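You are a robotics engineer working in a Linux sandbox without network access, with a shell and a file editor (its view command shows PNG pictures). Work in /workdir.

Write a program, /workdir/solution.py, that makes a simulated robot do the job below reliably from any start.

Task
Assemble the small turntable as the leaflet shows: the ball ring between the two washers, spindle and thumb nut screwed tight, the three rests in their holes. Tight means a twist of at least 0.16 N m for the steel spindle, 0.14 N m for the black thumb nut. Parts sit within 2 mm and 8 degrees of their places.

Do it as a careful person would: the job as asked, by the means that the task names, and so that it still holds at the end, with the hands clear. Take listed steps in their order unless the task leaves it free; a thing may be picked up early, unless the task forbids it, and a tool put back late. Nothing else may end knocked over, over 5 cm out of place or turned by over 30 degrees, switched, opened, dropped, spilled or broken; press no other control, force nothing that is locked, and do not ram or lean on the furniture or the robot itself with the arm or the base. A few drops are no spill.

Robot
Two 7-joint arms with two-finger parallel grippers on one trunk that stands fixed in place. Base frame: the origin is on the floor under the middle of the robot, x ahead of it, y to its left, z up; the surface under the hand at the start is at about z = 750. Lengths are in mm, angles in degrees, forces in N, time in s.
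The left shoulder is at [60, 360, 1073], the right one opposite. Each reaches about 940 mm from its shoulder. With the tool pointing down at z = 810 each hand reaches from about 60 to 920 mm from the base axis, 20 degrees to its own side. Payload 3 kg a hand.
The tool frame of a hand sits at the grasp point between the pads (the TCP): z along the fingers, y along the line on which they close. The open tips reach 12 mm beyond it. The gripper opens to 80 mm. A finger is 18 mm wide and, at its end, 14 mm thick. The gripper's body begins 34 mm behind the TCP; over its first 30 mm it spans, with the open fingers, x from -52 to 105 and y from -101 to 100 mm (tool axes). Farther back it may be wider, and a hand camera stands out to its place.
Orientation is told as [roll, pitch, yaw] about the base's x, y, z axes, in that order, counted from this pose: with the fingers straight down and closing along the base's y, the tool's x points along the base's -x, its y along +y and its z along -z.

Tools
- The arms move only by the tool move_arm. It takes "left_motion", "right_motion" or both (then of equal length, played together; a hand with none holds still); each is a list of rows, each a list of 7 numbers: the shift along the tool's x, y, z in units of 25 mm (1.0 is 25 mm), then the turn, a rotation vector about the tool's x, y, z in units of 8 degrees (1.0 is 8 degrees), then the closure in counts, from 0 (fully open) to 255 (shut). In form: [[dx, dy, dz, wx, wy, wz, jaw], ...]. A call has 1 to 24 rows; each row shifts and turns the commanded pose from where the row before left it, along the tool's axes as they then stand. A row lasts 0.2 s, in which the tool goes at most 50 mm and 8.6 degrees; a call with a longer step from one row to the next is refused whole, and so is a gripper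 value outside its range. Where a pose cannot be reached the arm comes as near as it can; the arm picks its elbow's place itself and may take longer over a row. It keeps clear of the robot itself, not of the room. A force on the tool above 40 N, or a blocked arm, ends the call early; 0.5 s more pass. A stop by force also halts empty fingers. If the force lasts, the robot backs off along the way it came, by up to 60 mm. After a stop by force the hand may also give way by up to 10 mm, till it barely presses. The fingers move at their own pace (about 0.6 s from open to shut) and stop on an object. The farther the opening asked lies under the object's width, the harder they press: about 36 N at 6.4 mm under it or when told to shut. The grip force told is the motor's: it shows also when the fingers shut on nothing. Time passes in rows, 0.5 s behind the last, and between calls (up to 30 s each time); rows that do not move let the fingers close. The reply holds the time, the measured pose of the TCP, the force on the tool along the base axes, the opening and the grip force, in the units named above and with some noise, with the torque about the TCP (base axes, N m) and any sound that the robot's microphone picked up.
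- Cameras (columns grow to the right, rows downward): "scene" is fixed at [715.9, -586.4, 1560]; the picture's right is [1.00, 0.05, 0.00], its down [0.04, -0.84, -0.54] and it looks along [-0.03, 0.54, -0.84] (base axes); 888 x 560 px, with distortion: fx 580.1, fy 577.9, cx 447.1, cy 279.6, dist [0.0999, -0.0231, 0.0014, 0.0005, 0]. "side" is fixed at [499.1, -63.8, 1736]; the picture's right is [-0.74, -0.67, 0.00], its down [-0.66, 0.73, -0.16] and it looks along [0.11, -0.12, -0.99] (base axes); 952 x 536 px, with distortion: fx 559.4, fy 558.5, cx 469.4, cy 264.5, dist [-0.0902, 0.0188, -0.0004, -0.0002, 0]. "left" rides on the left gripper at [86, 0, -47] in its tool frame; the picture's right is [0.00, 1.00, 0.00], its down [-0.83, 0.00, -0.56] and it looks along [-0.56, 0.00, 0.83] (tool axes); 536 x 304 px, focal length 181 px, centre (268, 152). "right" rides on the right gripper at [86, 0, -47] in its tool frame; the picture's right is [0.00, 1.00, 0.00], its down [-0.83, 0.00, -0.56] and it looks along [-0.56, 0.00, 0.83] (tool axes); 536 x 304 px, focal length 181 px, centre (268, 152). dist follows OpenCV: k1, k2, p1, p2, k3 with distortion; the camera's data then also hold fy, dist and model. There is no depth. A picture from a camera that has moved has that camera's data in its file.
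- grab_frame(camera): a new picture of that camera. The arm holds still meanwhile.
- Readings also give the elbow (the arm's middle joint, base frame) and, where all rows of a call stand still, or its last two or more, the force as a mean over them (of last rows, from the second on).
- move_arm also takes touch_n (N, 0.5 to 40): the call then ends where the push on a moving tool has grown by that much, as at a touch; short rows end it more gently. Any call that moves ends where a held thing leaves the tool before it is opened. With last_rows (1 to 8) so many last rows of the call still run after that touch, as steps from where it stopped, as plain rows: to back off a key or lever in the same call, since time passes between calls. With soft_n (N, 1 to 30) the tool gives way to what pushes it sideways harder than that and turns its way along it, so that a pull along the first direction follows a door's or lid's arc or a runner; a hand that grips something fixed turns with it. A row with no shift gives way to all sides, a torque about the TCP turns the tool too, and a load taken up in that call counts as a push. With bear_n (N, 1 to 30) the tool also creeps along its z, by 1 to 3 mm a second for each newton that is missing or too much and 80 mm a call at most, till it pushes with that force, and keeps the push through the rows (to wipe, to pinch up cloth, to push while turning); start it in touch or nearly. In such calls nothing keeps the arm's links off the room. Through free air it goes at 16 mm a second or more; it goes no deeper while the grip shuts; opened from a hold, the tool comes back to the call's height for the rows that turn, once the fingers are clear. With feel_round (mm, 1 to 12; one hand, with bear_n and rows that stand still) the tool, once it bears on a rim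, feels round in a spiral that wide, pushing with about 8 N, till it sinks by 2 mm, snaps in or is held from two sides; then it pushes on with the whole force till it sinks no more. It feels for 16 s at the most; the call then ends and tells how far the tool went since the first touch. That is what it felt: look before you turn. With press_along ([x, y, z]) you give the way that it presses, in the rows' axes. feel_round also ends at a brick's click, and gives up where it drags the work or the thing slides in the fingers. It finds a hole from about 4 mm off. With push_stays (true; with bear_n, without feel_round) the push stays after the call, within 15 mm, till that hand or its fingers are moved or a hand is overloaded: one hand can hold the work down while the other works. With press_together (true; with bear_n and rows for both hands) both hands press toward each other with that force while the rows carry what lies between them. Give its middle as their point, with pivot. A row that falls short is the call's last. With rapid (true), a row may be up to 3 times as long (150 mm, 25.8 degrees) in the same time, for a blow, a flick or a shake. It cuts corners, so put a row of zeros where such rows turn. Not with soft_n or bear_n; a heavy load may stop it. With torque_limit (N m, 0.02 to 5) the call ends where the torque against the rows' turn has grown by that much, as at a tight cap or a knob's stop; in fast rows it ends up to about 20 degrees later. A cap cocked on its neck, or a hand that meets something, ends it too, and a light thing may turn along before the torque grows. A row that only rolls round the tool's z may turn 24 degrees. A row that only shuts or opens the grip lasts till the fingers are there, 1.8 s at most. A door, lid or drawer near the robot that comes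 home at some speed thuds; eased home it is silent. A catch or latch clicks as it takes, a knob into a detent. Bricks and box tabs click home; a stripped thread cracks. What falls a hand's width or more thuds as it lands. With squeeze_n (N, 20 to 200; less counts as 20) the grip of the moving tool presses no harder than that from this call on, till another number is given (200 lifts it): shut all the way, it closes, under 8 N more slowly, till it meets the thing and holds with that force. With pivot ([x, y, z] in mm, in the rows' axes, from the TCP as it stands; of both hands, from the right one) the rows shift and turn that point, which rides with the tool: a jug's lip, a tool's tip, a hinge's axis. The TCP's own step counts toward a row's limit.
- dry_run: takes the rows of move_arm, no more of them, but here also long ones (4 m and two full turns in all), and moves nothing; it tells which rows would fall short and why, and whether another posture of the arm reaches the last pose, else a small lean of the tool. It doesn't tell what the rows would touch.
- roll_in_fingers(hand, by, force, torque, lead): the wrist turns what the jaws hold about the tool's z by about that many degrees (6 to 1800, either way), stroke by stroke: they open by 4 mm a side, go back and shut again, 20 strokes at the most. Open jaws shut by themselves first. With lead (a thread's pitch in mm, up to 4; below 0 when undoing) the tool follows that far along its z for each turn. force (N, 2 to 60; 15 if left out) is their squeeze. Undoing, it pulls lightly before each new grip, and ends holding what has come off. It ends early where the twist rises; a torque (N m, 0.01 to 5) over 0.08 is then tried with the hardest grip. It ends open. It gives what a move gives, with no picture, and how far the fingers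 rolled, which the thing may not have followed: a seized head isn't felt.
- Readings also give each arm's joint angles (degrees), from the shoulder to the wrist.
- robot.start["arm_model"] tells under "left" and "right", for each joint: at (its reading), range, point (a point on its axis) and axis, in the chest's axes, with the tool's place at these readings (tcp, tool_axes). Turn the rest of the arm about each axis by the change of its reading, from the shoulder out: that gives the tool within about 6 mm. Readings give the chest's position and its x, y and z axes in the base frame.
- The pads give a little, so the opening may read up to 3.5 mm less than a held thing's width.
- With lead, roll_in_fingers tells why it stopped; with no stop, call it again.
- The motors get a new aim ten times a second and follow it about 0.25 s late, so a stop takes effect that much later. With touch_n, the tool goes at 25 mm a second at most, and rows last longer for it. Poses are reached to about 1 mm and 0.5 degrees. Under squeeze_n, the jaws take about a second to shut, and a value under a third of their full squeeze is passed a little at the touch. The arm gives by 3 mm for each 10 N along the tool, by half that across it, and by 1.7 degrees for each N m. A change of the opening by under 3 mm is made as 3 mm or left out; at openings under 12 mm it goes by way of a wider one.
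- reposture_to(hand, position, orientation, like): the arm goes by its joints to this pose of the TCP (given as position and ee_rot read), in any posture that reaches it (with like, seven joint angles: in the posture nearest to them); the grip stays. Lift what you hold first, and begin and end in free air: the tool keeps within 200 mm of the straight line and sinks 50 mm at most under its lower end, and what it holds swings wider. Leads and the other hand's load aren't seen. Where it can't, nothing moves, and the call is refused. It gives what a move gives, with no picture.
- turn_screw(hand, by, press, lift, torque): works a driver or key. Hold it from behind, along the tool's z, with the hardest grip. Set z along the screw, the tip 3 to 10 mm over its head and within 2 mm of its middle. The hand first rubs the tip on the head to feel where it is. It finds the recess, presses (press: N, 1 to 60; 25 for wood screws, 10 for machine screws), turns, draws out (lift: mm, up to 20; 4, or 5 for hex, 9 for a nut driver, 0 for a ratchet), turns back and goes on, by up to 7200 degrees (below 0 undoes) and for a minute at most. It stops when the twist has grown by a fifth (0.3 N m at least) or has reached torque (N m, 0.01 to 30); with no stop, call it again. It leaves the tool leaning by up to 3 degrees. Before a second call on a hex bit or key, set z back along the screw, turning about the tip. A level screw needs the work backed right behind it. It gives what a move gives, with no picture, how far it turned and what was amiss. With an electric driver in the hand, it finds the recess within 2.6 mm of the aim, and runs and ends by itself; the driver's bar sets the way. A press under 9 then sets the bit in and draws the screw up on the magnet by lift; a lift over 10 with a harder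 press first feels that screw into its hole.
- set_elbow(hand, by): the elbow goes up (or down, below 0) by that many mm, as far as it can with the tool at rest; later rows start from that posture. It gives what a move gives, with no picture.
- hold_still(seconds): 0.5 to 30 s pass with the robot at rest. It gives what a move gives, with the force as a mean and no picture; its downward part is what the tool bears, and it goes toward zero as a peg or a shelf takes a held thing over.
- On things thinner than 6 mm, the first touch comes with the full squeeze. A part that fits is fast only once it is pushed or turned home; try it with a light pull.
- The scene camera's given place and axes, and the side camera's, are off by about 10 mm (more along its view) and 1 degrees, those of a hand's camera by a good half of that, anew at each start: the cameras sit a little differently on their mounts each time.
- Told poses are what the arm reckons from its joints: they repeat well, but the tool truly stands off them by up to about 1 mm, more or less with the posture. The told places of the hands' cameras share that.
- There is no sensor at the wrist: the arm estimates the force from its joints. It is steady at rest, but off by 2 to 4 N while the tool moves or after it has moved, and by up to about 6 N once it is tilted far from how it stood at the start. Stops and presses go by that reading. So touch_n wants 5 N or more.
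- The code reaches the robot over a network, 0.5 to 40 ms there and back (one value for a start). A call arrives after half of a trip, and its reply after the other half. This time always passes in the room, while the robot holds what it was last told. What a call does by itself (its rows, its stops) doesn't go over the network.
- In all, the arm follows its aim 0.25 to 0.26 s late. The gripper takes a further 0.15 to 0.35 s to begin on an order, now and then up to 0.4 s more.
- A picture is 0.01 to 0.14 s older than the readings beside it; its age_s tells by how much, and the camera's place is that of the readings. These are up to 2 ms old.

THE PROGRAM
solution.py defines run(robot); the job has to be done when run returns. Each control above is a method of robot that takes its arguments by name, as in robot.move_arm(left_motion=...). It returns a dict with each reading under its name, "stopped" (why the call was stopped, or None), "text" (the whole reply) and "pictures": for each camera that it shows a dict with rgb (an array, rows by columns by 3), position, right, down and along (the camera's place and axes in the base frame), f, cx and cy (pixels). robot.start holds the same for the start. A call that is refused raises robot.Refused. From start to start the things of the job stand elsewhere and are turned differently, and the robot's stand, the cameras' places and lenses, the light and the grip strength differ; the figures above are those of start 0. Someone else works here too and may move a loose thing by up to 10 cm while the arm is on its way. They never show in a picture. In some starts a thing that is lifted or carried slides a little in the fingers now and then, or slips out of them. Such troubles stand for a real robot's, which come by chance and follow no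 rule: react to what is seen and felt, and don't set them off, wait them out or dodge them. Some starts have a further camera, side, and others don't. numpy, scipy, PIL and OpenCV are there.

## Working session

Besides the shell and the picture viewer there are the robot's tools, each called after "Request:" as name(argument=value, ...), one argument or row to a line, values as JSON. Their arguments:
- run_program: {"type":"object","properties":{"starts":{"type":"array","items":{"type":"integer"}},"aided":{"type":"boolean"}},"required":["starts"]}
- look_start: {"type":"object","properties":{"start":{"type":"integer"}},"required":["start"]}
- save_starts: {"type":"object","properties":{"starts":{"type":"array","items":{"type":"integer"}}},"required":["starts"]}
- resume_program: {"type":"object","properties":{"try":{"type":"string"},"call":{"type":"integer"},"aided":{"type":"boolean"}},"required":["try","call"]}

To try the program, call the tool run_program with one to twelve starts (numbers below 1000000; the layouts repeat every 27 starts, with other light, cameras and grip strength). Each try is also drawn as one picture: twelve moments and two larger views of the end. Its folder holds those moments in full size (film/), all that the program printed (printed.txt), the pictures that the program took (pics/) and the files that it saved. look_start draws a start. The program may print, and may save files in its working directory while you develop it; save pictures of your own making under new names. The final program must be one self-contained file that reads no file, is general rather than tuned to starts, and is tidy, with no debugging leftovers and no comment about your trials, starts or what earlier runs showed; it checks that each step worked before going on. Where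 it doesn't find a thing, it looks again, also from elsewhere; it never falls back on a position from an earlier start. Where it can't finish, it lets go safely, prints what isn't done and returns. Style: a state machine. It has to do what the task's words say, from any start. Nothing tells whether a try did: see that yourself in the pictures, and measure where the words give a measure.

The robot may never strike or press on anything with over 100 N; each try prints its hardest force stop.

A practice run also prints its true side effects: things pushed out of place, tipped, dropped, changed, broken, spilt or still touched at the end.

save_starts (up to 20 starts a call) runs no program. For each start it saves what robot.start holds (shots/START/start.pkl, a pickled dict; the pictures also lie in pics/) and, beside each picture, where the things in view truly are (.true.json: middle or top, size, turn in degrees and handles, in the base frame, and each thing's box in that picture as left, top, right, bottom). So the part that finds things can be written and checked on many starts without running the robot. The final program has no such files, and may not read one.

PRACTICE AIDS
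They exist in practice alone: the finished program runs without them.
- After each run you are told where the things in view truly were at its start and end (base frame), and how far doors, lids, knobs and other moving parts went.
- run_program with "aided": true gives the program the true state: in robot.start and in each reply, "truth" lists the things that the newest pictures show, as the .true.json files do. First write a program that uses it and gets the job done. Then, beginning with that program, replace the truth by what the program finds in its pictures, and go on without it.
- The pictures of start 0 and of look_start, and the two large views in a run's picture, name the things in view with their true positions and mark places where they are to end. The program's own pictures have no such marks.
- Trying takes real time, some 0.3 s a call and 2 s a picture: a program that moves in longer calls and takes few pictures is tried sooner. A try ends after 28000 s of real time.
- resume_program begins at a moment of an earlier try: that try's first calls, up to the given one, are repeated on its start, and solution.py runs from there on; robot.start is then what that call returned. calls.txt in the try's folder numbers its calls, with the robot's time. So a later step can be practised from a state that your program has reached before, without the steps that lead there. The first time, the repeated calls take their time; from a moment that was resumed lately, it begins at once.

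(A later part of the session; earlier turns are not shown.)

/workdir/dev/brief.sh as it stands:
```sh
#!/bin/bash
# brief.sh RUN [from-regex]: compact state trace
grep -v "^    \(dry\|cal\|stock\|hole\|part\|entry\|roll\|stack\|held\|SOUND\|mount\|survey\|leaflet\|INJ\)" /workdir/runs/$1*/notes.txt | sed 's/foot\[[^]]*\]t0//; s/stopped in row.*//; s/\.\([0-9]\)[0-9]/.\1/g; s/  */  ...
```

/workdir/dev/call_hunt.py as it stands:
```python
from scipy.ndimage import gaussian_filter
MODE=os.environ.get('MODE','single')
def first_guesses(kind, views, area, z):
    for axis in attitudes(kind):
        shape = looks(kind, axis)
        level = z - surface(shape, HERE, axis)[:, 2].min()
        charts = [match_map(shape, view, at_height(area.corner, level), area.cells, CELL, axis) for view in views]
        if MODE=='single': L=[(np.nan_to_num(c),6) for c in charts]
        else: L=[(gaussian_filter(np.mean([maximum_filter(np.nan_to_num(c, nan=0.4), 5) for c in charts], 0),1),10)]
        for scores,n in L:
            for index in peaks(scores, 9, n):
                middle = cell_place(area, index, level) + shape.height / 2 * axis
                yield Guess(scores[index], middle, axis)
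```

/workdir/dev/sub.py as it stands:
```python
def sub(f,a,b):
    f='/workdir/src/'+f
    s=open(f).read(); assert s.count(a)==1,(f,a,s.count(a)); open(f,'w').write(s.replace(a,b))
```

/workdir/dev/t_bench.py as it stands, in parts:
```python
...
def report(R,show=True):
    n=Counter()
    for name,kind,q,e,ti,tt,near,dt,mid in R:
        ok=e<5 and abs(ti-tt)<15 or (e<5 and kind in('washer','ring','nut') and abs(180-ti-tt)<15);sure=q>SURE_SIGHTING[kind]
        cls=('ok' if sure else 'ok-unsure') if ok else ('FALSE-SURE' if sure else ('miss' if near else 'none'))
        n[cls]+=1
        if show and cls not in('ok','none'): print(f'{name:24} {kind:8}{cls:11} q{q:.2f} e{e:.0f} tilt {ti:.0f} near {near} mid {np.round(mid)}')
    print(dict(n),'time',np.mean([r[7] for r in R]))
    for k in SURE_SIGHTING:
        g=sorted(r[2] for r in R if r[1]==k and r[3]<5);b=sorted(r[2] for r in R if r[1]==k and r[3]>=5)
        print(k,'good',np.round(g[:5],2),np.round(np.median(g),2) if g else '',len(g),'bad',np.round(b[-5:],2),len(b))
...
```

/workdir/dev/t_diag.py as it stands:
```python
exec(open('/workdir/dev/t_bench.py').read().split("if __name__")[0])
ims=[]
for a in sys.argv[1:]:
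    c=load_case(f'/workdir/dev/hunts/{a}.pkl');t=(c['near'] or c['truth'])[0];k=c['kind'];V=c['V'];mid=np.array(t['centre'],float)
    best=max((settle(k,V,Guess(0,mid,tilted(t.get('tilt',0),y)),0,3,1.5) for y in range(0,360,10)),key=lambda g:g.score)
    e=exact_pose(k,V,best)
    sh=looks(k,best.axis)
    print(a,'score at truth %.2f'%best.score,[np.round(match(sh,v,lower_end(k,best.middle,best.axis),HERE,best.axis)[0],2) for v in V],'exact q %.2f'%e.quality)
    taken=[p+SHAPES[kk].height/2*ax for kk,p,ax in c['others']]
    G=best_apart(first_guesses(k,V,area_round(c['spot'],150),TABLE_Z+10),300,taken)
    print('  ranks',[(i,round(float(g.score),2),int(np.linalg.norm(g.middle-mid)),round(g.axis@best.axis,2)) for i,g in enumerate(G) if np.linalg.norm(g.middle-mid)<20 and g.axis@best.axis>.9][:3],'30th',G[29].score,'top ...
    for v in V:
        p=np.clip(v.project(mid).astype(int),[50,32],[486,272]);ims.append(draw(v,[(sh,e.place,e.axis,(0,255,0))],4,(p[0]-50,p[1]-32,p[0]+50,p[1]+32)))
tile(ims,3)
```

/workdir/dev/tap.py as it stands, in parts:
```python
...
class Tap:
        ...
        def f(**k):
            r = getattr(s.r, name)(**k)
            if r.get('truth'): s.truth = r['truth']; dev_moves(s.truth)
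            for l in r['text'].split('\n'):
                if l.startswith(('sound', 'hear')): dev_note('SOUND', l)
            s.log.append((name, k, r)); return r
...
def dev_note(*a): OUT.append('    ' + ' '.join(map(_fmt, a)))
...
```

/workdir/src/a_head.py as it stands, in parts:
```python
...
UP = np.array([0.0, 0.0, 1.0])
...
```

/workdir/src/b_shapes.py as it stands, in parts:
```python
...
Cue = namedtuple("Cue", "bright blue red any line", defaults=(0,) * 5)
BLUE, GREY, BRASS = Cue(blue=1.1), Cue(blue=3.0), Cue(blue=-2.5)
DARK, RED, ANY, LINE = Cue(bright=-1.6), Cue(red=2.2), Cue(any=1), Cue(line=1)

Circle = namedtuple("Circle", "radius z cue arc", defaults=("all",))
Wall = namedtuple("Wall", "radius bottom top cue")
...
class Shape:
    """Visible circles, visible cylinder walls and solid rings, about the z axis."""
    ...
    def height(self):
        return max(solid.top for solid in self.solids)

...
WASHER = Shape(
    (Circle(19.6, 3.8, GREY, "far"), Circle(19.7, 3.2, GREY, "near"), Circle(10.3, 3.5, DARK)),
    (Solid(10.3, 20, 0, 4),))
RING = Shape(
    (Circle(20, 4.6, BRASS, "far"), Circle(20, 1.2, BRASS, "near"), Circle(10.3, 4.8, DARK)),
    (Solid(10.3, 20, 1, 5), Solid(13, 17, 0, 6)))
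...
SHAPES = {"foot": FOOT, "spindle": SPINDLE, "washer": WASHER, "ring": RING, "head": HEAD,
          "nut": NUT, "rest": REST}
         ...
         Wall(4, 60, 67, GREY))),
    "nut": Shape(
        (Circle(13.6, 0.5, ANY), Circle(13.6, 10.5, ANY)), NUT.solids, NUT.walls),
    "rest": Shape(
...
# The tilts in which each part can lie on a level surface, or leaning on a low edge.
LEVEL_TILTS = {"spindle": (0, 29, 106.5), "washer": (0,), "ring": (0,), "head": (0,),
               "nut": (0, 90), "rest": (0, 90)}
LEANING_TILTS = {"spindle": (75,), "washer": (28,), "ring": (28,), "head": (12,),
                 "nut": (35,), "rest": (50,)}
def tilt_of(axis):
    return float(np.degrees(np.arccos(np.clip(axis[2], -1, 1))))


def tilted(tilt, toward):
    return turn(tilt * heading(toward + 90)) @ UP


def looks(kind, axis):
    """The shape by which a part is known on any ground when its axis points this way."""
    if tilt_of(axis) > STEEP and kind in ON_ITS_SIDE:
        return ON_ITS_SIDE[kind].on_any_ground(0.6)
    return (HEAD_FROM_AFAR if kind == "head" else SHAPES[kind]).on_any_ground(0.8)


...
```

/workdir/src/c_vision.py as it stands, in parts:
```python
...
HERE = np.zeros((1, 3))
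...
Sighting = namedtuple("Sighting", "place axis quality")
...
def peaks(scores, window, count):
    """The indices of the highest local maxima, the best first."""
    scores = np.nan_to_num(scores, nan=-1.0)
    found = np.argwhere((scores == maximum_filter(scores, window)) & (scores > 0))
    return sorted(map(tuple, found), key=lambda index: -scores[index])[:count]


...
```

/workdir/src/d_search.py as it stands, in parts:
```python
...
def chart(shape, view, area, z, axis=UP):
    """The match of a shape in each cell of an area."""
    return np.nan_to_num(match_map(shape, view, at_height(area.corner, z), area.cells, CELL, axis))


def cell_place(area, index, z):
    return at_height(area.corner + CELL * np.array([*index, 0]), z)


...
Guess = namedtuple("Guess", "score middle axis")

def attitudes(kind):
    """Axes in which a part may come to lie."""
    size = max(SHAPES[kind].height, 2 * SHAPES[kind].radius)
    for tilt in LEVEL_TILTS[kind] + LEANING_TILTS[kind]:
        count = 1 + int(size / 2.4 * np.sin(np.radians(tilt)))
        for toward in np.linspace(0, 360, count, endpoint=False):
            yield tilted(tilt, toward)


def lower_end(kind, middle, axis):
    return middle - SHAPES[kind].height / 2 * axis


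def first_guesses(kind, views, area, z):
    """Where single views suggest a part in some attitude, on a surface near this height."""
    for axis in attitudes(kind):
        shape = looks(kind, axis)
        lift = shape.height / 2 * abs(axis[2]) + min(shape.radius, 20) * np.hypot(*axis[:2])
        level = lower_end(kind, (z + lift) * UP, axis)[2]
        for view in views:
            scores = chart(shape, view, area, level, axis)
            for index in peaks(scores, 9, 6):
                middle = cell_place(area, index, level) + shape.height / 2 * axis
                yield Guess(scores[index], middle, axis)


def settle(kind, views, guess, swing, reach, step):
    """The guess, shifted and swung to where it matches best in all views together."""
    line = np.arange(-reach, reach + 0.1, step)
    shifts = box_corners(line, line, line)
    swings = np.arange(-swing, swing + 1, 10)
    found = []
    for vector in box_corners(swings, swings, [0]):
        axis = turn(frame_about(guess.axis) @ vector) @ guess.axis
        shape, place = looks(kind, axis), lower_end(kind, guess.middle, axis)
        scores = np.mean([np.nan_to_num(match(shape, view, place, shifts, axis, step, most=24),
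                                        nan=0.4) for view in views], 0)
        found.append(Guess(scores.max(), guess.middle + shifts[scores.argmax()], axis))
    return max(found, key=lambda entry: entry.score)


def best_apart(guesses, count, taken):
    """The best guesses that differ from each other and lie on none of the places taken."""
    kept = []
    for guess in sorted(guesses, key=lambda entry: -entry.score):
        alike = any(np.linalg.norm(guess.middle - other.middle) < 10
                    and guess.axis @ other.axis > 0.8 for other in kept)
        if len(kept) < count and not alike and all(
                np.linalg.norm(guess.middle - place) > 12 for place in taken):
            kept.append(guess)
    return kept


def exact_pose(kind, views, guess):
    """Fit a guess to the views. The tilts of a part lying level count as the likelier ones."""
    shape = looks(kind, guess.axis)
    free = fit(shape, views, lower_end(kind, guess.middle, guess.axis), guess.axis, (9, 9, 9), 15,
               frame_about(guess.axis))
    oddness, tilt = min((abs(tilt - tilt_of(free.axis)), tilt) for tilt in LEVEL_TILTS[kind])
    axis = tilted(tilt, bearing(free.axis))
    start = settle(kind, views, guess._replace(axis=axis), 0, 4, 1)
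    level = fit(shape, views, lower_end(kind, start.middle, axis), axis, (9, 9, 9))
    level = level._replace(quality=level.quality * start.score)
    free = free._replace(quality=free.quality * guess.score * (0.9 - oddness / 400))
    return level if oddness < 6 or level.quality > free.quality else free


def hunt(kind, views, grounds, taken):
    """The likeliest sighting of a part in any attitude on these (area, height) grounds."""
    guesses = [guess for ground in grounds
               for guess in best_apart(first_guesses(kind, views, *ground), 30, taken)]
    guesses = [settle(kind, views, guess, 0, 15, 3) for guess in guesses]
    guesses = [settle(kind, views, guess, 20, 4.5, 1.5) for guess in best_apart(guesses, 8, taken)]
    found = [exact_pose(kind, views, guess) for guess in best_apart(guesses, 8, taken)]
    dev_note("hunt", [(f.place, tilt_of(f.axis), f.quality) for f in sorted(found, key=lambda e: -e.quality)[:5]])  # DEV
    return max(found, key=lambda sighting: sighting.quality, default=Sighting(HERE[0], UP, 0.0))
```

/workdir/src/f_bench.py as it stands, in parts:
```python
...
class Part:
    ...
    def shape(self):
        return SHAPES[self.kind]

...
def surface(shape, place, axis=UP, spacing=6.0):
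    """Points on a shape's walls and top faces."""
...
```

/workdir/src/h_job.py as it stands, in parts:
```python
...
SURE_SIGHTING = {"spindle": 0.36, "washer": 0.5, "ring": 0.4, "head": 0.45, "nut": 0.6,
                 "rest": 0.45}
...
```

```bash
cd /workdir && cat dev/tap.py; W=200 dev/brief.sh 042_start2002 | head -42
```

```text
import pickle, traceback, time as _time
np.set_printoptions(precision=2, suppress=True, linewidth=200)
class Tap:
    def __init__(s, robot):
        s.r = robot; s.start = robot.start; s.Refused = robot.Refused; s.log = []; s.truth = robot.start.get('truth')
    def __getattr__(s, name):
        def f(**k):
            r = getattr(s.r, name)(**k)
            if r.get('truth'): s.truth = r['truth']; dev_moves(s.truth)
            for l in r['text'].split('\n'):
                if l.startswith(('sound', 'hear')): dev_note('SOUND', l)
            s.log.append((name, k, r)); return r
        return f
SNAP = None; BASE = 0; TAP = None; OUT = []
def _fmt(a):
    if isinstance(a, (float, np.floating)): return f'{a:.2f}'
    if isinstance(a, (tuple, list)): return '(' + ' '.join(map(_fmt, a)) + ')'
    return str(a)
def dev_note(*a): OUT.append('    ' + ' '.join(map(_fmt, a)))
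def dev_truth(kinds):
    return ' '.join(f"{t['name'].split()[-1]}{[int(v) for v in t['centre']]}t{t.get('tilt')}" for t in (TAP.truth or []) if t['name'].split()[-1] in kinds)
def dev_yaws():
    return ' '.join(f"{t['name'].split()[-1]}{np.round(t['centre'],1)}y{t['yaw']}" for t in (TAP.truth or []) if t['name'].split()[-1] in ('foot', 'head', 'nut', 'spindle'))
LAST = {}
def dev_moves(truth):
    for t in truth:
        k = t['name'].split()[-1]
        if k in ('foot', 'holder', 'leaflet', 'head', 'nut'):
            c = np.array(t['centre'])
            if k in LAST and np.linalg.norm(LAST[k][0] - c) > 6 and abs(LAST[k][0][2] - c[2]) < 2 and c[2] < 770 + 200 * (k == 'leaflet'): dev_note('MOVED', k, LAST[k], c, t['yaw'])
            LAST[k] = (c, t['yaw'])
import io, base64
SNAPS = {}
class _P(pickle.Pickler):
    def persistent_id(s, o):
        if o is TAP: return 'robot'
        if isinstance(o, type) and globals().get(o.__name__) is o and o.__module__ == Job.__module__: return o.__name__
        if isinstance(o, dict) and 'left_position' in o: return 'readings'
class _U(pickle.Unpickler):
    def persistent_load(s, k): return TAP if k == 'robot' else s.readings if k == 'readings' else _Old if k == 'Pick' and SNAP[0] in ('PLAN', 'HUNT') else globals()[k]
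class _Old(tuple):
    def __new__(c, *a): return tuple.__new__(c, a)
def dev_state(job, state):
    keep, job.overviews = job.overviews, []
    b = io.BytesIO(); _P(b).dump(job); SNAPS.setdefault(len(TAP.log) + BASE, (state.name, b.getvalue())); job.overviews = keep
    d = job.bench.done; k = STEPS[d].kind if d < 9 else '-'
    OUT.append(f"#{len(TAP.log) + BASE} t{job.hands[0].readings['clock']:.0f} {d} {k} {state.name} " + (dev_truth([k, 'foot']) if state.name in ('PLAN', 'GRASP', 'SEAT', 'GIVE_UP', 'INSPECT') else ''))
    if HOOK: HOOK(job, state)
HOOK = None
def dev_roll(hand, reply):
    dev_note('roll', hand.place, hand.pose.yaw, reply['fingers rolled'], str(reply['stopped']))
_run = run
def run(robot):
    global TAP
    TAP = Tap(robot); OUT.clear(); LAST.clear(); SNAPS.clear(); dev_moves(TAP.truth or [])
    try:
        if SNAP:
            u = _U(io.BytesIO(base64.b64decode(SNAP[1]))); u.readings = dict(robot.start); job = u.load()
            job.visits.clear(); globals().get('experiment', lambda job: job.run(State[SNAP[0]]))(job)
        else: _run(TAP)
    except Exception: OUT.append(traceback.format_exc()); print(OUT[-1][-600:])
    finally:
        if type(robot).__name__ != 'Replay':
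            open('notes.txt', 'w').write('\n'.join(OUT) + '\n')
            pickle.dump(SNAPS, open('snaps.pkl', 'wb'))
            pickle.dump((robot.start, TAP.log), open('log.pkl', 'wb'))
#0 t0 0 spindle SURVEY 
 SLIPS {0: 20, 1: 15, 2: 10, 3: 15, 4: 17, 5: 14, 6: 10, 7: 14, 8: 7}
#3 t8 0 spindle CALIBRATE 
#11 t22 0 spindle TAKE_STOCK 
#16 t34 0 spindle PLAN spindle[904, -212, 791]t0
 plan 43.2 ([ 908.1 -210.1 798. ] 180.0 -30) (right (20 36.0 41) None)
#20 t34 0 spindle APPROACH 
#25 t52 0 spindle GRASP spindle[904, -212, 791]t0
 grasp [ 0.1 -0.4 -0.5 ] 19.4 41.1
#29 t58 0 spindle ALIGN 
 goal 10.1 ([719.7 -80.9 824.5 ] 90.0 -30.1) None
#32 t64 0 spindle RECOVER 
 DROPPED [ 797.3 -136.4 915.9] None
#33 t65 0 spindle HUNT 
 hunt (([ 836.2 -121.3 775.7] 106.5 0.3) ([ 839.7 -177.3 759. ] 29.0 0.3) ([ 756.4 -279.9 757.1] 0.0 0.2) ([ 773.0 -189.0 794.4] 106.5 0.1) ([ 756.9 -147.1 836.8] 126.4 0.1))
 truth spindle[815, -97, 766]t107
 found [814.8 -96.7 766.1] [-0.6 0.7 -0.2]
#41 t81 0 spindle PLAN spindle[815, -97, 766]t107
 plan 76.0 ([810.4 -91.7 772.1] -48.9 22) (right (20 36.0 41) None)
#45 t103 0 spindle APPROACH 
 stray 0.6
#49 t115 0 spindle GRASP spindle[815, -97, 766]t107
 grasp [ 0.1 -0.1 -0.0] 19.4 41.2
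#53 t121 0 spindle ALIGN 
 goal inf None None
#55 t121 0 spindle SET_DOWN 
#57 t125 0 spindle HUNT 
 hunt (([ 854.5 -186.4 746.4] 29.0 0.2) ([807.0 64.4 767.1] 44.6 0.2) ([ 797.3 -226.3 757.0] 0.0 0.2) ([843.9 41.9 776.4] 40.5 0.1) ([783.2 68.5 791.9] 106.5 0.1))
 hunt (([ 755.8 -280.0 756.1] 0.0 0.3) ([ 797.4 -226.0 756.6 ] 0.0 0.2) ([ 844.2 -168. 755.8] 40.1 0.2) ([712.0 -55.7 760.9 ] 29.0 0.2) ([ 813.8 -131.8 799.0] 106.5 0.1))
 truth spindle[820, -93, 766]t107
 hunt (([ 855.3 -180.0 751.7] 29.0 0.2) ([1142.7 56.0 784.1] 29.0 0.2) ([856.6 41.3 775.2] 29.0 0.1) ([ 850.7 -171.1 775.9] 106.5 0.1) ([ 846. -150.8 733.2] 29.0 0.1))
 hunt (([ 840.3 -176.5 759.3] 29.0 0.3) ([ 797.4 -226.2 756.4] 0.0 0.2) ([ 756. -280.3 755.9] 0.0 0.2) ([706.7 -44.9 754.6] 29.0 0.2) ([735.9 -54.9 762.8] 29.0 0.1))
 truth spindle[820, -93, 766]t107
 hunt (([838.6 81.2 777.9] 29.0 0.2) ([814.5 50.1 775.3] 42.8 0.2) ([834.8 63.2 805.7] 106.5 0.2) ([817.1 63.3 821.2] 128.5 0.2) ([831.8 99.8 802.9] 106.5 0.2))
 hunt (([819.0 55.3 779.9] 29.0 0.2) ([846.0 74.4 779.8] 39.3 0.2) ([803.0 60.9 772.9] 46.8 0.2) ([827.8 50.1 812.6] 106.5 0.2) ([839.1 91.8 813.9] 106.5 0.2))
 truth spindle[820, -93, 766]t107
 hunt (([838.3 90.2 779.3 ] 29.0 0.2) ([838.8 62.0 798.9] 106.5 0.2) ([819.1 78.5 773.7] 0.0 0.2) ([845.0 62.2 799.1] 98.1 0.2) ([821.2 52.8 770.1] 42.8 0.2))
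 truth spindle[820, -93, 766]t107
 hunt (([ 726.1 -122.1 779.0] 29.0 0.1) ([698.5 -83.5 786.8] 29.0 0.1) ([ 774.8 -109.8 781.1] 106.5 0.1) ([730.3 -96.1 771.5] 29.0 0.1) ([ 769.4 -106.5 770.5] 74.7 0.1))
 truth spindle[820, -93, 766]t107
 hunt (([ 797.2 -225.5 757.1] 0.0 0.4) ([ 755.7 -279.5 757.0] 0.0 0.3) ([801.3 -54.4 781.3] 29.0 0.2) ([ 791.6 -234.2 787.9] 106.5 0.2) ([ 835.6 -183.1 756.8 ] 29.0 0.1))
 hunt (([ 797.4 -225.9 756.8] 0.0 0.3) ([ 755.6 -279.6 757.0] 0.0 0.2) ([ 839.7 -173.5 756.8 ] 29.0 0.2) ([ 849.3 -174.9 745.7] 29.0 0.2) ([ 791.4 -232.3 774.9] 96.1 0.2))
```

```bash
cd /workdir && grep -n -A14 "^#53 " runs/042_start2002/notes.txt | cut -c1-260; grep -n -A8 "^#41 " runs/042_start2002/notes.txt | cut -c1-260; W=170 dev/brief.sh 042_start2001 | grep -v "hunt\|truth" | head -60
```

```text
51:#53 t121 0 spindle ALIGN 
52-    dry ([715.98 -74.27 822.54] 120.00 -84.70) right hand would fall short: row 3, 4, 5, 6, 7, 8, 9, 10 (row 3: joint 3 at its end (1 is at the shoulder); short by 11.0 mm and 13.0 degrees; another
53-    dry ([714.41 -75.47 822.54] 135.00 -84.70) right hand would fall short: row 3, 4, 5, 6, 7, 8, 9, 10 (row 3: the arm is stretched; short by 8.0 mm and 10.0 degrees; another posture of the arm re
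54-    goal inf None None
55-#55 t121 0 spindle SET_DOWN 
56-#57 t125 0 spindle HUNT 
57-    hunt (([ 854.56 -186.49  746.48] 29.00 0.28) ([807.03  64.46 767.12] 44.61 0.24) ([ 797.35 -226.33  757.06] 0.00 0.23) ([843.96  41.97 776.43] 40.56 0.16) ([783.22  68.51 791.93] 106.50 0.15))
58-    hunt (([ 755.85 -280.08  756.11] 0.00 0.31) ([ 797.44 -226.05  756.6 ] 0.00 0.25) ([ 844.21 -168.    755.85] 40.16 0.24) ([712.05 -55.74 760.9 ] 29.00 0.21) ([ 813.84 -131.82  799.07] 106.50 0.14))
59-    truth spindle[820, -93, 766]t107
60-    hunt (([ 855.3  -180.03  751.74] 29.00 0.28) ([1142.78   56.04  784.17] 29.00 0.25) ([856.67  41.38 775.26] 29.00 0.17) ([ 850.72 -171.15  775.94] 106.50 0.16) ([ 846.   -150.81  733.27] 29.00 0.16))
61-    hunt (([ 840.32 -176.59  759.34] 29.00 0.35) ([ 797.45 -226.28  756.47] 0.00 0.26) ([ 756.   -280.33  755.94] 0.00 0.23) ([706.76 -44.99 754.66] 29.00 0.20) ([735.94 -54.94 762.88] 29.00 0.19))
62-    truth spindle[820, -93, 766]t107
63-    hunt (([838.64  81.27 777.96] 29.00 0.28) ([814.58  50.12 775.33] 42.89 0.24) ([834.83  63.27 805.73] 106.50 0.23) ([817.14  63.3  821.27] 128.57 0.21) ([831.89  99.87 802.98] 106.50 0.21))
64-    hunt (([819.09  55.38 779.94] 29.00 0.27) ([846.01  74.4  779.85] 39.34 0.25) ([803.05  60.98 772.96] 46.86 0.25) ([827.82  50.1  812.61] 106.50 0.23) ([839.19  91.89 813.93] 106.50 0.22))
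65-    truth spindle[820, -93, 766]t107
42:#41 t81 0 spindle PLAN foot[720, -81, 767]t0 spindle[815, -97, 766]t107
43-    dry ([715.94 -74.19 822.73] 120.00 -84.50) every row is in reach
44-    dry ([716.9  -75.85 816.3 ] 120.00 -84.50) every row is in reach
45-    dry ([714.98 -72.53 829.16] 120.00 -84.50) every row is in reach
46-    plan 76.09 ([810.48 -91.73 772.13] -48.99 22) (right (20 36.00 41) None)
47-#45 t103 0 spindle APPROACH 
48-    stray 0.64
49-#49 t115 0 spindle GRASP foot[720, -81, 767]t0 spindle[815, -97, 766]t107
50-    grasp [ 0.12 -0.17 -0.03] 19.40 41.20
#0 t0 0 spindle SURVEY 
 SLIPS {0: 18, 1: 21, 2: 21, 3: 12, 4: 12, 5: 7, 6: 7, 7: 20, 8: 19}
#1 t5 0 spindle CALIBRATE 
#9 t19 0 spindle TAKE_STOCK 
#14 t30 0 spindle PLAN spindle[816, -119, 791]t0
 plan 20.3 ([ 815.8 -119.9 798. ] 15.0 8) (right (20 36.0 41) None)
#14 t30 0 spindle APPROACH 
#18 t45 0 spindle GRASP spindle[816, -119, 791]t0
 grasp [-0.1 -0.2 -0.6 ] 19.8 42.8
#24 t54 0 spindle ALIGN 
 goal 5.3 ([534.4 28.0 824.4 ] 45.0 7.9) None
#26 t58 0 spindle RECOVER 
 DROPPED [675.1 -45.7 914.8] None
#27 t59 0 spindle HUNT 
 found [ 777.9 -129.3 782.2] [ 0.4 -0.8 -0.2]
#40 t101 0 spindle PLAN spindle[778, -129, 782]t107
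 plan 73.9 ([ 783.7 -141.4 781.2] 115.7 22) (right (20 36.0 48) None)
#47 t118 0 spindle APPROACH 
 stray 0.6
#51 t128 0 spindle GRASP spindle[778, -129, 782]t107
 early touch [ 0.2 0.4 15.0]
#53 t131 0 spindle HUNT 
 found [ 777.8 -129.3 782.2] [ 0.4 -0.8 -0.2]
#61 t146 0 spindle PLAN spindle[778, -129, 782]t107
 plan 103.7 ([ 783.6 -141.4 781.2] 115.5 22) (right (20 36.0 48) None)
#67 t164 0 spindle APPROACH 
 stray 0.6
#71 t175 0 spindle GRASP spindle[778, -129, 782]t107
 early touch [-0.1 -0.3 15.1]
#73 t178 0 spindle PLAN spindle[778, -129, 782]t107
 plan 133.7 ([ 783.6 -141.4 781.2] 115.5 22) (right (20 36.0 48) None)
#79 t184 0 spindle APPROACH 
 stray 0.6
#83 t195 0 spindle GRASP spindle[778, -129, 782]t107
 early touch [ 1.0 0.1 14.9]
#85 t198 0 spindle HUNT 
 found [ 777.6 -129.2 782.2] [ 0.4 -0.8 -0.2]
#93 t213 0 spindle PLAN spindle[778, -129, 782]t107
 plan 163.8 ([ 783.3 -141.3 781.2] 115.4 22) (right (20 36.0 48) None)
#100 t231 0 spindle APPROACH 
 stray 0.6
#104 t242 0 spindle GRASP spindle[778, -129, 782]t107
 early touch [ 0.2 0.4 15.1]
#106 t245 0 spindle PLAN spindle[778, -129, 782]t107
 plan 193.8 ([ 783.3 -141.3 781.2] 115.4 22) (right (20 36.0 48) None)
#113 t251 0 spindle APPROACH 
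 stray 0.6
#117 t262 0 spindle GRASP spindle[778, -129, 782]t107
 early touch [ 0.4 -0.0 15.0]
#119 t265 0 spindle HUNT 
 found [ 777.7 -129.1 782.2] [ 0.4 -0.8 -0.2]
#127 t281 0 spindle PLAN spindle[778, -129, 782]t107
 plan 223.8 ([ 783.6 -141.2 781.2] 116.0 22) (right (20 36.0 48) None)
#134 t298 0 spindle APPROACH 
 stray 0.6
#138 t309 0 spindle GRASP spindle[778, -129, 782]t107
 early touch [ 0.5 -0.7 15.0]
#140 t312 0 spindle PLAN spindle[778, -129, 782]t107
 plan 235.6 ([ 783.6 -141.2 780.2] -63.9 -8) (right (20 36.0 48) None)
#147 t318 0 spindle APPROACH 
```

```bash
cd /workdir && rm dev/call_hunt.py && cp -r src old/src_b && python - <<'EOF'
exec(open('dev/sub.py').read())
sub('d_search.py','''        shape = looks(kind, axis)
        lift = shape.height / 2 * abs(axis[2]) + min(shape.radius, 20) * np.hypot(*axis[:2])
        level = lower_end(kind, (z + lift) * UP, axis)[2]
''','''        shape = looks(kind, axis)
        level = z - surface(shape, HERE, axis)[:, 2].min()
''')
sub('b_shapes.py','''    "nut": Shape(
        (Circle(13.6, 0.5, ANY)''','''    "washer": Shape(
        tuple(Circle(radius, z, ANY) for radius in (19.8, 10.3) for z in (0.2, 3.8)), WASHER.solids),
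    "ring": Shape(
        tuple(Circle(radius, z, ANY) for radius in (19.9, 10.3) for z in (1.2, 4.8)), RING.solids),
    "nut": Shape(
        (Circle(13.6, 0.5, ANY)''')
sub('b_shapes.py','''"washer": (0,), "ring": (0,), "head": (0,),
''','''"washer": (0, 90), "ring": (0, 90), "head": (0,),
''')
sub('b_shapes.py','"spindle": (75,),','"spindle": (75, 129),')
sub('d_search.py','''def best_apart(guesses, count, taken):
    """The best guesses that differ from each other and lie on none of the places taken."""
''','''def best_apart(kind, guesses, count, taken):
    """The best guesses that differ from each other and lie on none of the places taken."""
''')
sub('d_search.py','''        if len(kept) < count and not alike and all(
                np.linalg.norm(guess.middle - place) > 12 for place in taken):
''','''        spots = guess.middle, guess.middle - 0.28 * SHAPES[kind].height * guess.axis
        if len(kept) < count and not alike and all(
                np.linalg.norm(spot - place) > 12 for spot, place in product(spots, taken)):
''')
sub('d_search.py','''               for guess in best_apart(first_guesses(kind, views, *ground), 30, taken)]
    guesses = [settle(kind, views, guess, 0, 15, 3) for guess in guesses]
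    guesses = [settle(kind, views, guess, 20, 4.5, 1.5) for guess in best_apart(guesses, 8, taken)]
    found = [exact_pose(kind, views, guess) for guess in best_apart(guesses, 8, taken)]
''','''               for guess in best_apart(kind, first_guesses(kind, views, *ground), 30, taken)]
    for swing, reach, step in ((0, 15, 3), (20, 4.5, 1.5)):
        guesses = [settle(kind, views, guess, swing, reach, step) for guess in guesses]
        guesses = best_apart(kind, guesses, 8, taken)
    found = [exact_pose(kind, views, guess) for guess in guesses]
''')
EOF
export OMP_NUM_THREADS=1 OPENBLAS_NUM_THREADS=1; timeout 3000 python dev/t_bench.py b2 > dev/b2.txt 2>&1; cat dev/b2.txt
```

```text
Still running in the background as job /tmp/bash_jobs.1000/163c63314d47 (pid 8756).
```

```bash
cd /workdir && W=170 dev/brief.sh 042_start2005 | grep -v "^ hunt" | awk '/ 6 rest /{p=1} p' | head -70
```

```text
#307 t864 6 rest PLAN rest[851, -197, 777]t0 rest[833, -240, 777]t0 rest[815, -282, 777]t0
 plan 21.6 ([ 816.2 -279.2 782. ] 15.0 0) (right (16 32.0 25) 0)
#307 t864 6 rest APPROACH 
#311 t876 6 rest GRASP rest[851, -197, 777]t0 rest[833, -240, 777]t0 rest[815, -282, 777]t0
 grasp [ 0.3 -0.3 -0.7 ] 15.4 27.2
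#315 t882 6 rest ALIGN 
 goal 10.0 ([737.2 21.6 834.3 ] 30.0 0.3) 0
#316 t885 6 rest RECOVER 
 DROPPED [ 815.6 -283.1 899.6] None
#317 t886 6 rest HUNT 
 truth rest[851, -198, 777]t0 rest[833, -240, 777]t0 rest[681, -339, 758]t90
 found [ 680.8 -338.3 758.2] [0.9 0.3 0. ]
#330 t918 6 rest PLAN rest[851, -198, 777]t0 rest[833, -240, 777]t0 rest[681, -339, 758]t90
 plan 66.7 ([ 691.3 -335.0 764.2] 197.2 8) (right (16 32.0 31) 2)
#340 t929 6 rest APPROACH 
 stray 0.8
#345 t949 6 rest GRASP rest[851, -198, 777]t0 rest[833, -240, 777]t0 rest[681, -339, 758]t90
 grasp [-0.1 0.2 0.4] 15.1 26.6
#349 t955 6 rest ALIGN 
 goal 33.3 ([647.7 8.1 840.9] 135.0 -82.1) 1
#356 t964 6 rest SEAT rest[851, -198, 777]t0 rest[833, -240, 777]t0 rest[603, 52, 874]t0
 seat True [ 0.4 0.4 -0.7] (-2.5 -3.8 9.1) None
#366 t980 6 rest INSPECT rest[851, -198, 777]t0 rest[833, -240, 777]t0 rest[653, 4, 830]t0
 inspect [ 0.3 -0.2 -0.1] 0.4 1.0
#371 t989 7 rest PLAN rest[851, -198, 777]t0 rest[833, -240, 777]t0 rest[653, 4, 830]t0
 plan 26.8 ([ 833.9 -237.0 782. ] 15.0 0) (right (16 32.0 25) 0)
#371 t989 7 rest APPROACH 
#375 t998 7 rest GRASP rest[851, -198, 777]t0 rest[833, -240, 777]t0 rest[653, 4, 830]t0
 grasp [0.2 0.5 0. ] 15.4 27.4
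#380 t1006 7 rest ALIGN 
 goal 9.3 ([738.3 22.1 835. ] 30.0 -0.0) 0
#382 t1011 7 rest RECOVER 
 DROPPED [763.9 -48.3 900. ] None
#383 t1012 7 rest HUNT 
 truth rest[851, -199, 777]t0 rest[710, -81, 758]t90 rest[653, 4, 830]t0
 truth rest[851, -199, 777]t0 rest[710, -81, 758]t90 rest[653, 4, 830]t0
 truth rest[851, -199, 777]t0 rest[710, -81, 758]t90 rest[653, 4, 830]t0
 truth rest[851, -199, 777]t0 rest[710, -81, 758]t90 rest[653, 4, 830]t0
 truth rest[851, -199, 777]t0 rest[710, -81, 758]t90 rest[653, 4, 830]t0
 truth rest[851, -199, 777]t0 rest[710, -81, 758]t90 rest[653, 4, 830]t0
 truth rest[851, -199, 777]t0 rest[710, -81, 758]t90 rest[653, 4, 830]t0
 found [710.5 -81.1 757.8] [-0.9 -0.3 0. ]
#445 t1192 7 rest PLAN rest[851, -199, 777]t0 rest[710, -81, 758]t90 rest[653, 4, 830]t0
 plan 34.6 ([ 851.7 -194.4 782. ] 15.0 8) (right (16 32.0 25) 0)
#446 t1205 7 rest APPROACH 
#450 t1221 7 rest GRASP rest[851, -199, 777]t0 rest[710, -81, 758]t90 rest[653, 4, 830]t0
 grasp [ 0.2 0.1 -0.2 ] 15.4 27.0
#455 t1229 7 rest ALIGN 
 goal 11.7 ([738.1 22.0 834.8 ] 45.0 8.1) 0
#459 t1235 7 rest SEAT rest[738, 22, 875]t1 rest[710, -81, 758]t90 rest[653, 4, 830]t0
 seat True [ 0.3 -0.0 -1.5 ] (1.8 -0.4 6.4) None
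#469 t1250 7 rest INSPECT rest[738, 20, 830]t0 rest[710, -81, 758]t90 rest[653, 5, 830]t0
 inspect [-0. 0.1 -0.4] 0.4 1.0
#472 t1253 8 rest PLAN rest[738, 20, 830]t0 rest[710, -81, 758]t90 rest[653, 5, 830]t0
 plan inf None None
#474 t1260 8 rest HUNT 
 truth rest[738, 20, 830]t0 rest[710, -81, 758]t90 rest[653, 5, 830]t0
 truth rest[738, 20, 830]t0 rest[710, -81, 758]t90 rest[653, 5, 830]t0
 truth rest[738, 20, 830]t0 rest[710, -81, 758]t90 rest[653, 5, 830]t0
 truth rest[738, 20, 830]t0 rest[710, -81, 758]t90 rest[653, 5, 830]t0
 truth rest[738, 20, 830]t0 rest[710, -81, 758]t90 rest[653, 5, 830]t0
 truth rest[738, 20, 830]t0 rest[710, -81, 758]t90 rest[653, 5, 830]t0
 truth rest[738, 20, 830]t0 rest[710, -81, 758]t90 rest[653, 5, 830]t0
 found [739.7 20.3 828.0] [ 0. -0. 1.]
#550 t1509 8 rest PLAN rest[738, 20, 830]t0 rest[710, -81, 758]t90 rest[653, 5, 830]t0
 plan 23.6 ([739.7 20.3 839.0] 39.6 0) (right (16 32.0 31) 2)
#551 t1525 8 rest APPROACH 
 stray 0.9
#555 t1546 8 rest GRASP rest[738, 20, 830]t0 rest[710, -81, 758]t90 rest[653, 5, 830]t0
 grasp [-0.4 -0.1 0.0] 15.1 26.4
```

```bash
cd /workdir && cat dev/b2.txt | cut -c1-130
```

```text
032_start0_303_0         rest    FALSE-SURE  q0.56 e316 tilt 0 near [(90, 24, 118)] mid [612. -38. 831.]
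032_start0_94_0          ring    miss        q0.29 e107 tilt 90 near [(180, 3, 98)] mid [633. -83. 784.]
032_start11_191_0        ring    miss        q0.35 e10 tilt 90 near [(0, 27, 0)] mid [692. -11. 769.]
032_start11_25_3         spindle miss        q0.24 e161 tilt 128 near [(83, 23, 31)] mid [761. 196. 786.]
032_start3_121_3         washer  ok-unsure   q0.46 e1 tilt 30 near [(148, 12, 1)] mid [628. -37. 761.]
032_start3_276_0         ring    miss        q0.32 e4 tilt 90 near [(148, 13, 94)] mid [673. -31. 765.]
032_start3_276_3         ring    miss        q0.36 e6 tilt 90 near [(148, 13, 1)] mid [674. -28. 757.]
032_start3_362_0         washer  miss        q0.38 e50 tilt 90 near [(39, 82, 3)] mid [544.  27. 783.]
032_start3_362_6         washer  miss        q0.38 e57 tilt 90 near [(39, 82, 126)] mid [516.  20. 779.]
035_start12_190_0        ring    miss        q0.27 e21 tilt 90 near [(0, 27, 1)] mid [764. -65. 759.]
035_start12_190_3        ring    miss        q0.34 e2 tilt 90 near [(0, 27, 81)] mid [769. -75. 775.]
035_start14_145_0        ring    miss        q0.26 e104 tilt 101 near [(180, 3, 80)] mid [ 574. -150.  792.]
035_start14_145_3        ring    miss        q0.24 e149 tilt 90 near [(180, 3, 0)] mid [ 520. -144.  752.]
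035_start14_232_0        head    ok-unsure   q0.26 e1 tilt 25 near [(25, 41, 69)] mid [554. -55. 791.]
035_start14_232_6        head    ok-unsure   q0.33 e2 tilt 21 near [(25, 41, 163)] mid [553. -54. 790.]
035_start14_408_0        rest    ok-unsure   q0.45 e1 tilt 90 near [(90, 8, 50)] mid [ 649. -219.  758.]
035_start20_347_0        rest    ok-unsure   q0.34 e2 tilt 90 near [(90, 8, 35)] mid [ 456. -488.  758.]
035_start20_511_0        rest    ok-unsure   q0.32 e1 tilt 106 near [(108, 12, 49)] mid [ 473. -487.  762.]
035_start24_133_3        ring    miss        q0.29 e18 tilt 90 near [(0, 3, 0)] mid [719. -50. 757.]
035_start24_159_0        ring    miss        q0.26 e112 tilt 90 near [(0, 3, 0)] mid [630. -42. 781.]
035_start24_227_0        washer  miss        q0.37 e51 tilt 90 near [(152, 29, 39)] mid [638. -56. 792.]
035_start24_227_6        washer  miss        q0.33 e186 tilt 112 near [(152, 29, 141)] mid [710. 157. 777.]
042_start1090_152_0      washer  ok-unsure   q0.32 e1 tilt 43 near [(36, 82, 3)] mid [642.  31. 832.]
042_start1090_152_3      washer  miss        q0.34 e157 tilt 90 near [(36, 82, 145)] mid [714. -87. 760.]
042_start1090_302_0      ring    miss        q0.28 e132 tilt 90 near [(0, 27, 1)] mid [614. -19. 758.]
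042_start1090_424_0      head    ok-unsure   q0.44 e1 tilt 22 near [(22, 90, 5)] mid [640.  38. 840.]
042_start1090_424_3      head    ok-unsure   q0.35 e2 tilt 22 near [] mid [640.  38. 842.]
042_start1090_424_6      head    ok-unsure   q0.25 e3 tilt 24 near [(22, 90, 116)] mid [640.  37. 843.]
042_start2005_145_0      ring    miss        q0.36 e13 tilt 90 near [(0, 27, 1)] mid [ 803. -110.  765.]
042_start2005_383_0      rest    ok-unsure   q0.42 e1 tilt 90 near [(90, 8, 63)] mid [711. -81. 758.]
042_start2005_383_3      rest    ok-unsure   q0.35 e2 tilt 90 near [(90, 8, 114)] mid [711. -83. 759.]
042_start2006_236_0      ring    ok-unsure   q0.39 e1 tilt 0 near [(8, 22, 49)] mid [722.  77. 771.]
042_start2006_26_0       spindle miss        q0.23 e225 tilt 132 near [(0, 61, 86)] mid [750. 251. 782.]
042_start2007_136_0      washer  miss        q0.26 e178 tilt 90 near [(90, 20, 122)] mid [636. 177. 758.]
{'ok': 107, 'FALSE-SURE': 1, 'none': 11, 'miss': 20, 'ok-unsure': 13} time 10.074668918785296
spindle good [0.37 0.39 0.42 0.42 0.45] 0.53 24 bad [0.17 0.18 0.2  0.23 0.24] 5
washer good [0.32 0.46 0.58 0.61 0.67] 0.72 20 bad [0.34 0.37 0.38 0.38 0.47] 9
ring good [0.32 0.34 0.39 0.47 0.56] 0.57 10 bad [0.29 0.29 0.35 0.36 0.36] 11
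head good [0.25 0.26 0.33 0.35 0.44] 0.87 12 bad [0.31] 1
nut good [0.74 0.9  0.93 0.95 0.96] 0.94 6 bad [] 0
rest good [0.32 0.34 0.35 0.37 0.42] 0.81 51 bad [0.24 0.26 0.56] 3
```

```bash
cd /workdir && python - <<'EOF'
exec(open('dev/sub.py').read())
s=open('src/d_search.py').read()
a=s.index('def attitudes(kind):');b=s.index('def settle(')
s=s[:a]+'''def lower_end(kind, middle, axis):
    return middle - SHAPES[kind].height / 2 * axis


def first_guesses(kind, tilt, views, area, z):
    """Where single views suggest a part with this tilt, on a surface near this height."""
    size = max(SHAPES[kind].height, 2 * SHAPES[kind].radius)
    count = 1 + int(size / 2.4 * np.sin(np.radians(tilt)))
    for toward in np.linspace(0, 360, count, endpoint=False):
        axis = tilted(tilt, toward)
        shape = looks(kind, axis)
        level = z - surface(shape, HERE, axis)[:, 2].min()
        for view in views:
            scores = chart(shape, view, area, level, axis)
            for index in peaks(scores, 9, 6):
                middle = cell_place(area, index, level) + shape.height / 2 * axis
                yield Guess(scores[index], middle, axis)


'''+s[b:]
a=s.index('def best_apart(');b=s.index('def exact_pose(')
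s=s[:a]+'''def is_taken(kind, middle, axis, taken):
    """Whether a part's middle, or its lower half, would lie on one of the places taken."""
    spots = middle, middle - 0.28 * SHAPES[kind].height * axis
    return any(np.linalg.norm(spot - place) < 12 for spot, place in product(spots, taken))


def best_apart(kind, guesses, count, taken):
    """The best guesses that differ from each other and lie on none of the places taken."""
    kept = []
    for guess in sorted(guesses, key=lambda entry: -entry.score):
        alike = any(np.linalg.norm(guess.middle - other.middle) < 10
                    and guess.axis @ other.axis > 0.8 for other in kept)
        if len(kept) < count and not alike and not is_taken(kind, guess.middle, guess.axis, taken):
            kept.append(guess)
    return kept


'''+s[b:]
a=s.index('def hunt(')
s=s[:a]+'''def hunt(kind, views, grounds, taken):
    """The likeliest sighting of a part in any attitude on these (area, height) grounds."""
    found = []
    for tilt in LEVEL_TILTS[kind] + LEANING_TILTS[kind]:
        guesses = [guess for ground in grounds for guess in
                   best_apart(kind, first_guesses(kind, tilt, views, *ground), 15, taken)]
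        for swing, reach, step in ((0, 15, 3), (20, 4.5, 1.5)):
            guesses = [settle(kind, views, guess, swing, reach, step) for guess in guesses]
            guesses = best_apart(kind, guesses, 4, taken)
        found += [exact_pose(kind, views, guess) for guess in guesses]
    found = [seen for seen in found
             if not is_taken(kind, seen.place + SHAPES[kind].height / 2 * seen.axis, seen.axis, taken)]
    dev_note("hunt", [(f.place, tilt_of(f.axis), f.quality) for f in sorted(found, key=lambda e: -e.quality)[:5]])  # DEV
    return max(found, key=lambda sighting: sighting.quality, default=Sighting(HERE[0], UP, 0.0))
'''
open('src/d_search.py','w').write(s)
sub('b_shapes.py','''        tuple(Circle(radius, z, ANY) for radius in (19.8, 10.3) for z in (0.2, 3.8)), WASHER.solids),''','''        (Circle(19.8, 0.2, GREY), Circle(19.8, 3.8, GREY), Circle(10.3, 0.2, ANY),
         Circle(10.3, 3.8, ANY)), WASHER.solids),''')
sub('b_shapes.py','''        tuple(Circle(radius, z, ANY) for radius in (19.9, 10.3) for z in (1.2, 4.8)), RING.solids),''','''        (Circle(19.9, 1.2, BRASS), Circle(19.9, 4.8, BRASS), Circle(10.3, 1.2, GREY),
         Circle(10.3, 4.8, GREY)), RING.solids),''')
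s=open('dev/t_bench.py').read()
s=s.replace("    for k in SURE_SIGHTING:\n","    print('edge',[(r[0],round(r[2],2),int(r[3])) for r in R if r[1] in('washer','ring') and any(n[0]==90 for n in r[6])])\n    for k in SURE_SIGHTING:\n")
open('dev/t_bench.py','w').write(s)
EOF
export OMP_NUM_THREADS=1 OPENBLAS_NUM_THREADS=1; timeout 570 python dev/t_bench.py b3 "washer|ring" 2>&1 | cut -c1-200
```

```text
032_start3_121_3         washer  ok-unsure   q0.46 e1 tilt 30 near [(148, 12, 1)] mid [628. -37. 761.]
032_start3_362_0         washer  ok-unsure   q0.38 e0 tilt 39 near [(39, 82, 3)] mid [535.  32. 832.]
032_start3_362_6         washer  ok-unsure   q0.45 e1 tilt 38 near [(39, 82, 126)] mid [534.  32. 831.]
035_start12_190_0        ring    ok-unsure   q0.37 e3 tilt 0 near [(0, 27, 1)] mid [771. -76. 776.]
035_start12_190_3        ring    ok-unsure   q0.39 e3 tilt 0 near [(0, 27, 81)] mid [770. -76. 775.]
035_start24_227_0        washer  ok-unsure   q0.41 e1 tilt 27 near [(152, 29, 39)] mid [625.  -9. 778.]
042_start1090_152_0      washer  ok-unsure   q0.47 e1 tilt 36 near [(36, 82, 3)] mid [642.  31. 832.]
042_start1090_152_3      washer  ok-unsure   q0.37 e2 tilt 36 near [(36, 82, 145)] mid [641.  31. 834.]
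042_start2006_236_0      ring    ok-unsure   q0.40 e1 tilt 0 near [(8, 22, 49)] mid [722.  77. 771.]
042_start2007_136_0      washer  miss        q0.34 e71 tilt 22 near [(90, 20, 122)] mid [759.  -6. 766.]
042_start2007_136_3      washer  miss        q0.23 e2 tilt 0 near [(90, 20, 48)] mid [690.   8. 769.]
{'ok': 35, 'ok-unsure': 9, 'none': 4, 'miss': 2} time 8.82263918876648
edge [('042_start2003_186_3', np.float64(0.41), 0), ('042_start2003_186_6', np.float64(0.45), 0), ('042_start2007_136_0', np.float64(0.34), 71), ('042_start2007_136_3', np.float64(0.23), 2), ('042_sta
spindle good []  0 bad [] 0
washer good [0.23 0.37 0.38 0.41 0.45] 0.71 25 bad [0.27 0.27 0.34 0.47] 4
ring good [0.37 0.39 0.4  0.41 0.41] 0.48 20 bad [0.3] 1
head good []  0 bad [] 0
nut good []  0 bad [] 0
rest good []  0 bad [] 0
```

```bash
cd /workdir && python - <<'EOF'
exec(open('dev/sub.py').read())
sub('b_shapes.py','''(Circle(19.8, 0.2, GREY), Circle(19.8, 3.8, GREY), Circle(10.3, 0.2, ANY),
         Circle(10.3, 3.8, ANY))''','''(Circle(19.8, 0.2, DULL), Circle(19.8, 3.8, DULL), Circle(10.3, 0.2, PALE),
         Circle(10.3, 3.8, PALE))''')
sub('b_shapes.py','''Cue(any=1), Cue(line=1)
''','''Cue(any=1), Cue(line=1)
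DULL, PALE = Cue(bright=-3.0), Cue(bright=3.0)
''')
EOF
export OMP_NUM_THREADS=1 OPENBLAS_NUM_THREADS=1; timeout 570 python dev/t_bench.py b3 "washer" 2>&1 | cut -c1-250 | grep -v "\[\]  0"; python dev/t_diag.py 042_start2007_136_0 042_start2007_136_3 2>&1 | grep score
```

```text
032_start3_121_3         washer  ok-unsure   q0.46 e1 tilt 30 near [(148, 12, 1)] mid [628. -37. 761.]
032_start3_362_0         washer  ok-unsure   q0.38 e0 tilt 39 near [(39, 82, 3)] mid [535.  32. 832.]
032_start3_362_6         washer  ok-unsure   q0.45 e1 tilt 38 near [(39, 82, 126)] mid [534.  32. 831.]
035_start24_227_0        washer  ok-unsure   q0.41 e1 tilt 27 near [(152, 29, 39)] mid [625.  -9. 778.]
042_start1090_152_0      washer  ok-unsure   q0.47 e1 tilt 36 near [(36, 82, 3)] mid [642.  31. 832.]
042_start1090_152_3      washer  ok-unsure   q0.37 e2 tilt 36 near [(36, 82, 145)] mid [641.  31. 834.]
042_start2007_136_0      washer  miss        q0.34 e71 tilt 22 near [(90, 20, 122)] mid [759.  -6. 766.]
{'ok': 19, 'ok-unsure': 6, 'none': 3, 'miss': 1} time 8.333074224406275
edge [('042_start2007_136_0', np.float64(0.34), 71), ('042_start2007_136_3', np.float64(0.57), 1), ('042_start2007_315_0', np.float64(0.86), 0)]
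washer good [0.37 0.38 0.41 0.45 0.46] 0.71 25 bad [0.27 0.27 0.34 0.47] 4
042_start2007_136_0 score at truth 0.47 [np.float64(0.61), np.float64(nan), np.float64(nan)] exact q 0.40
```

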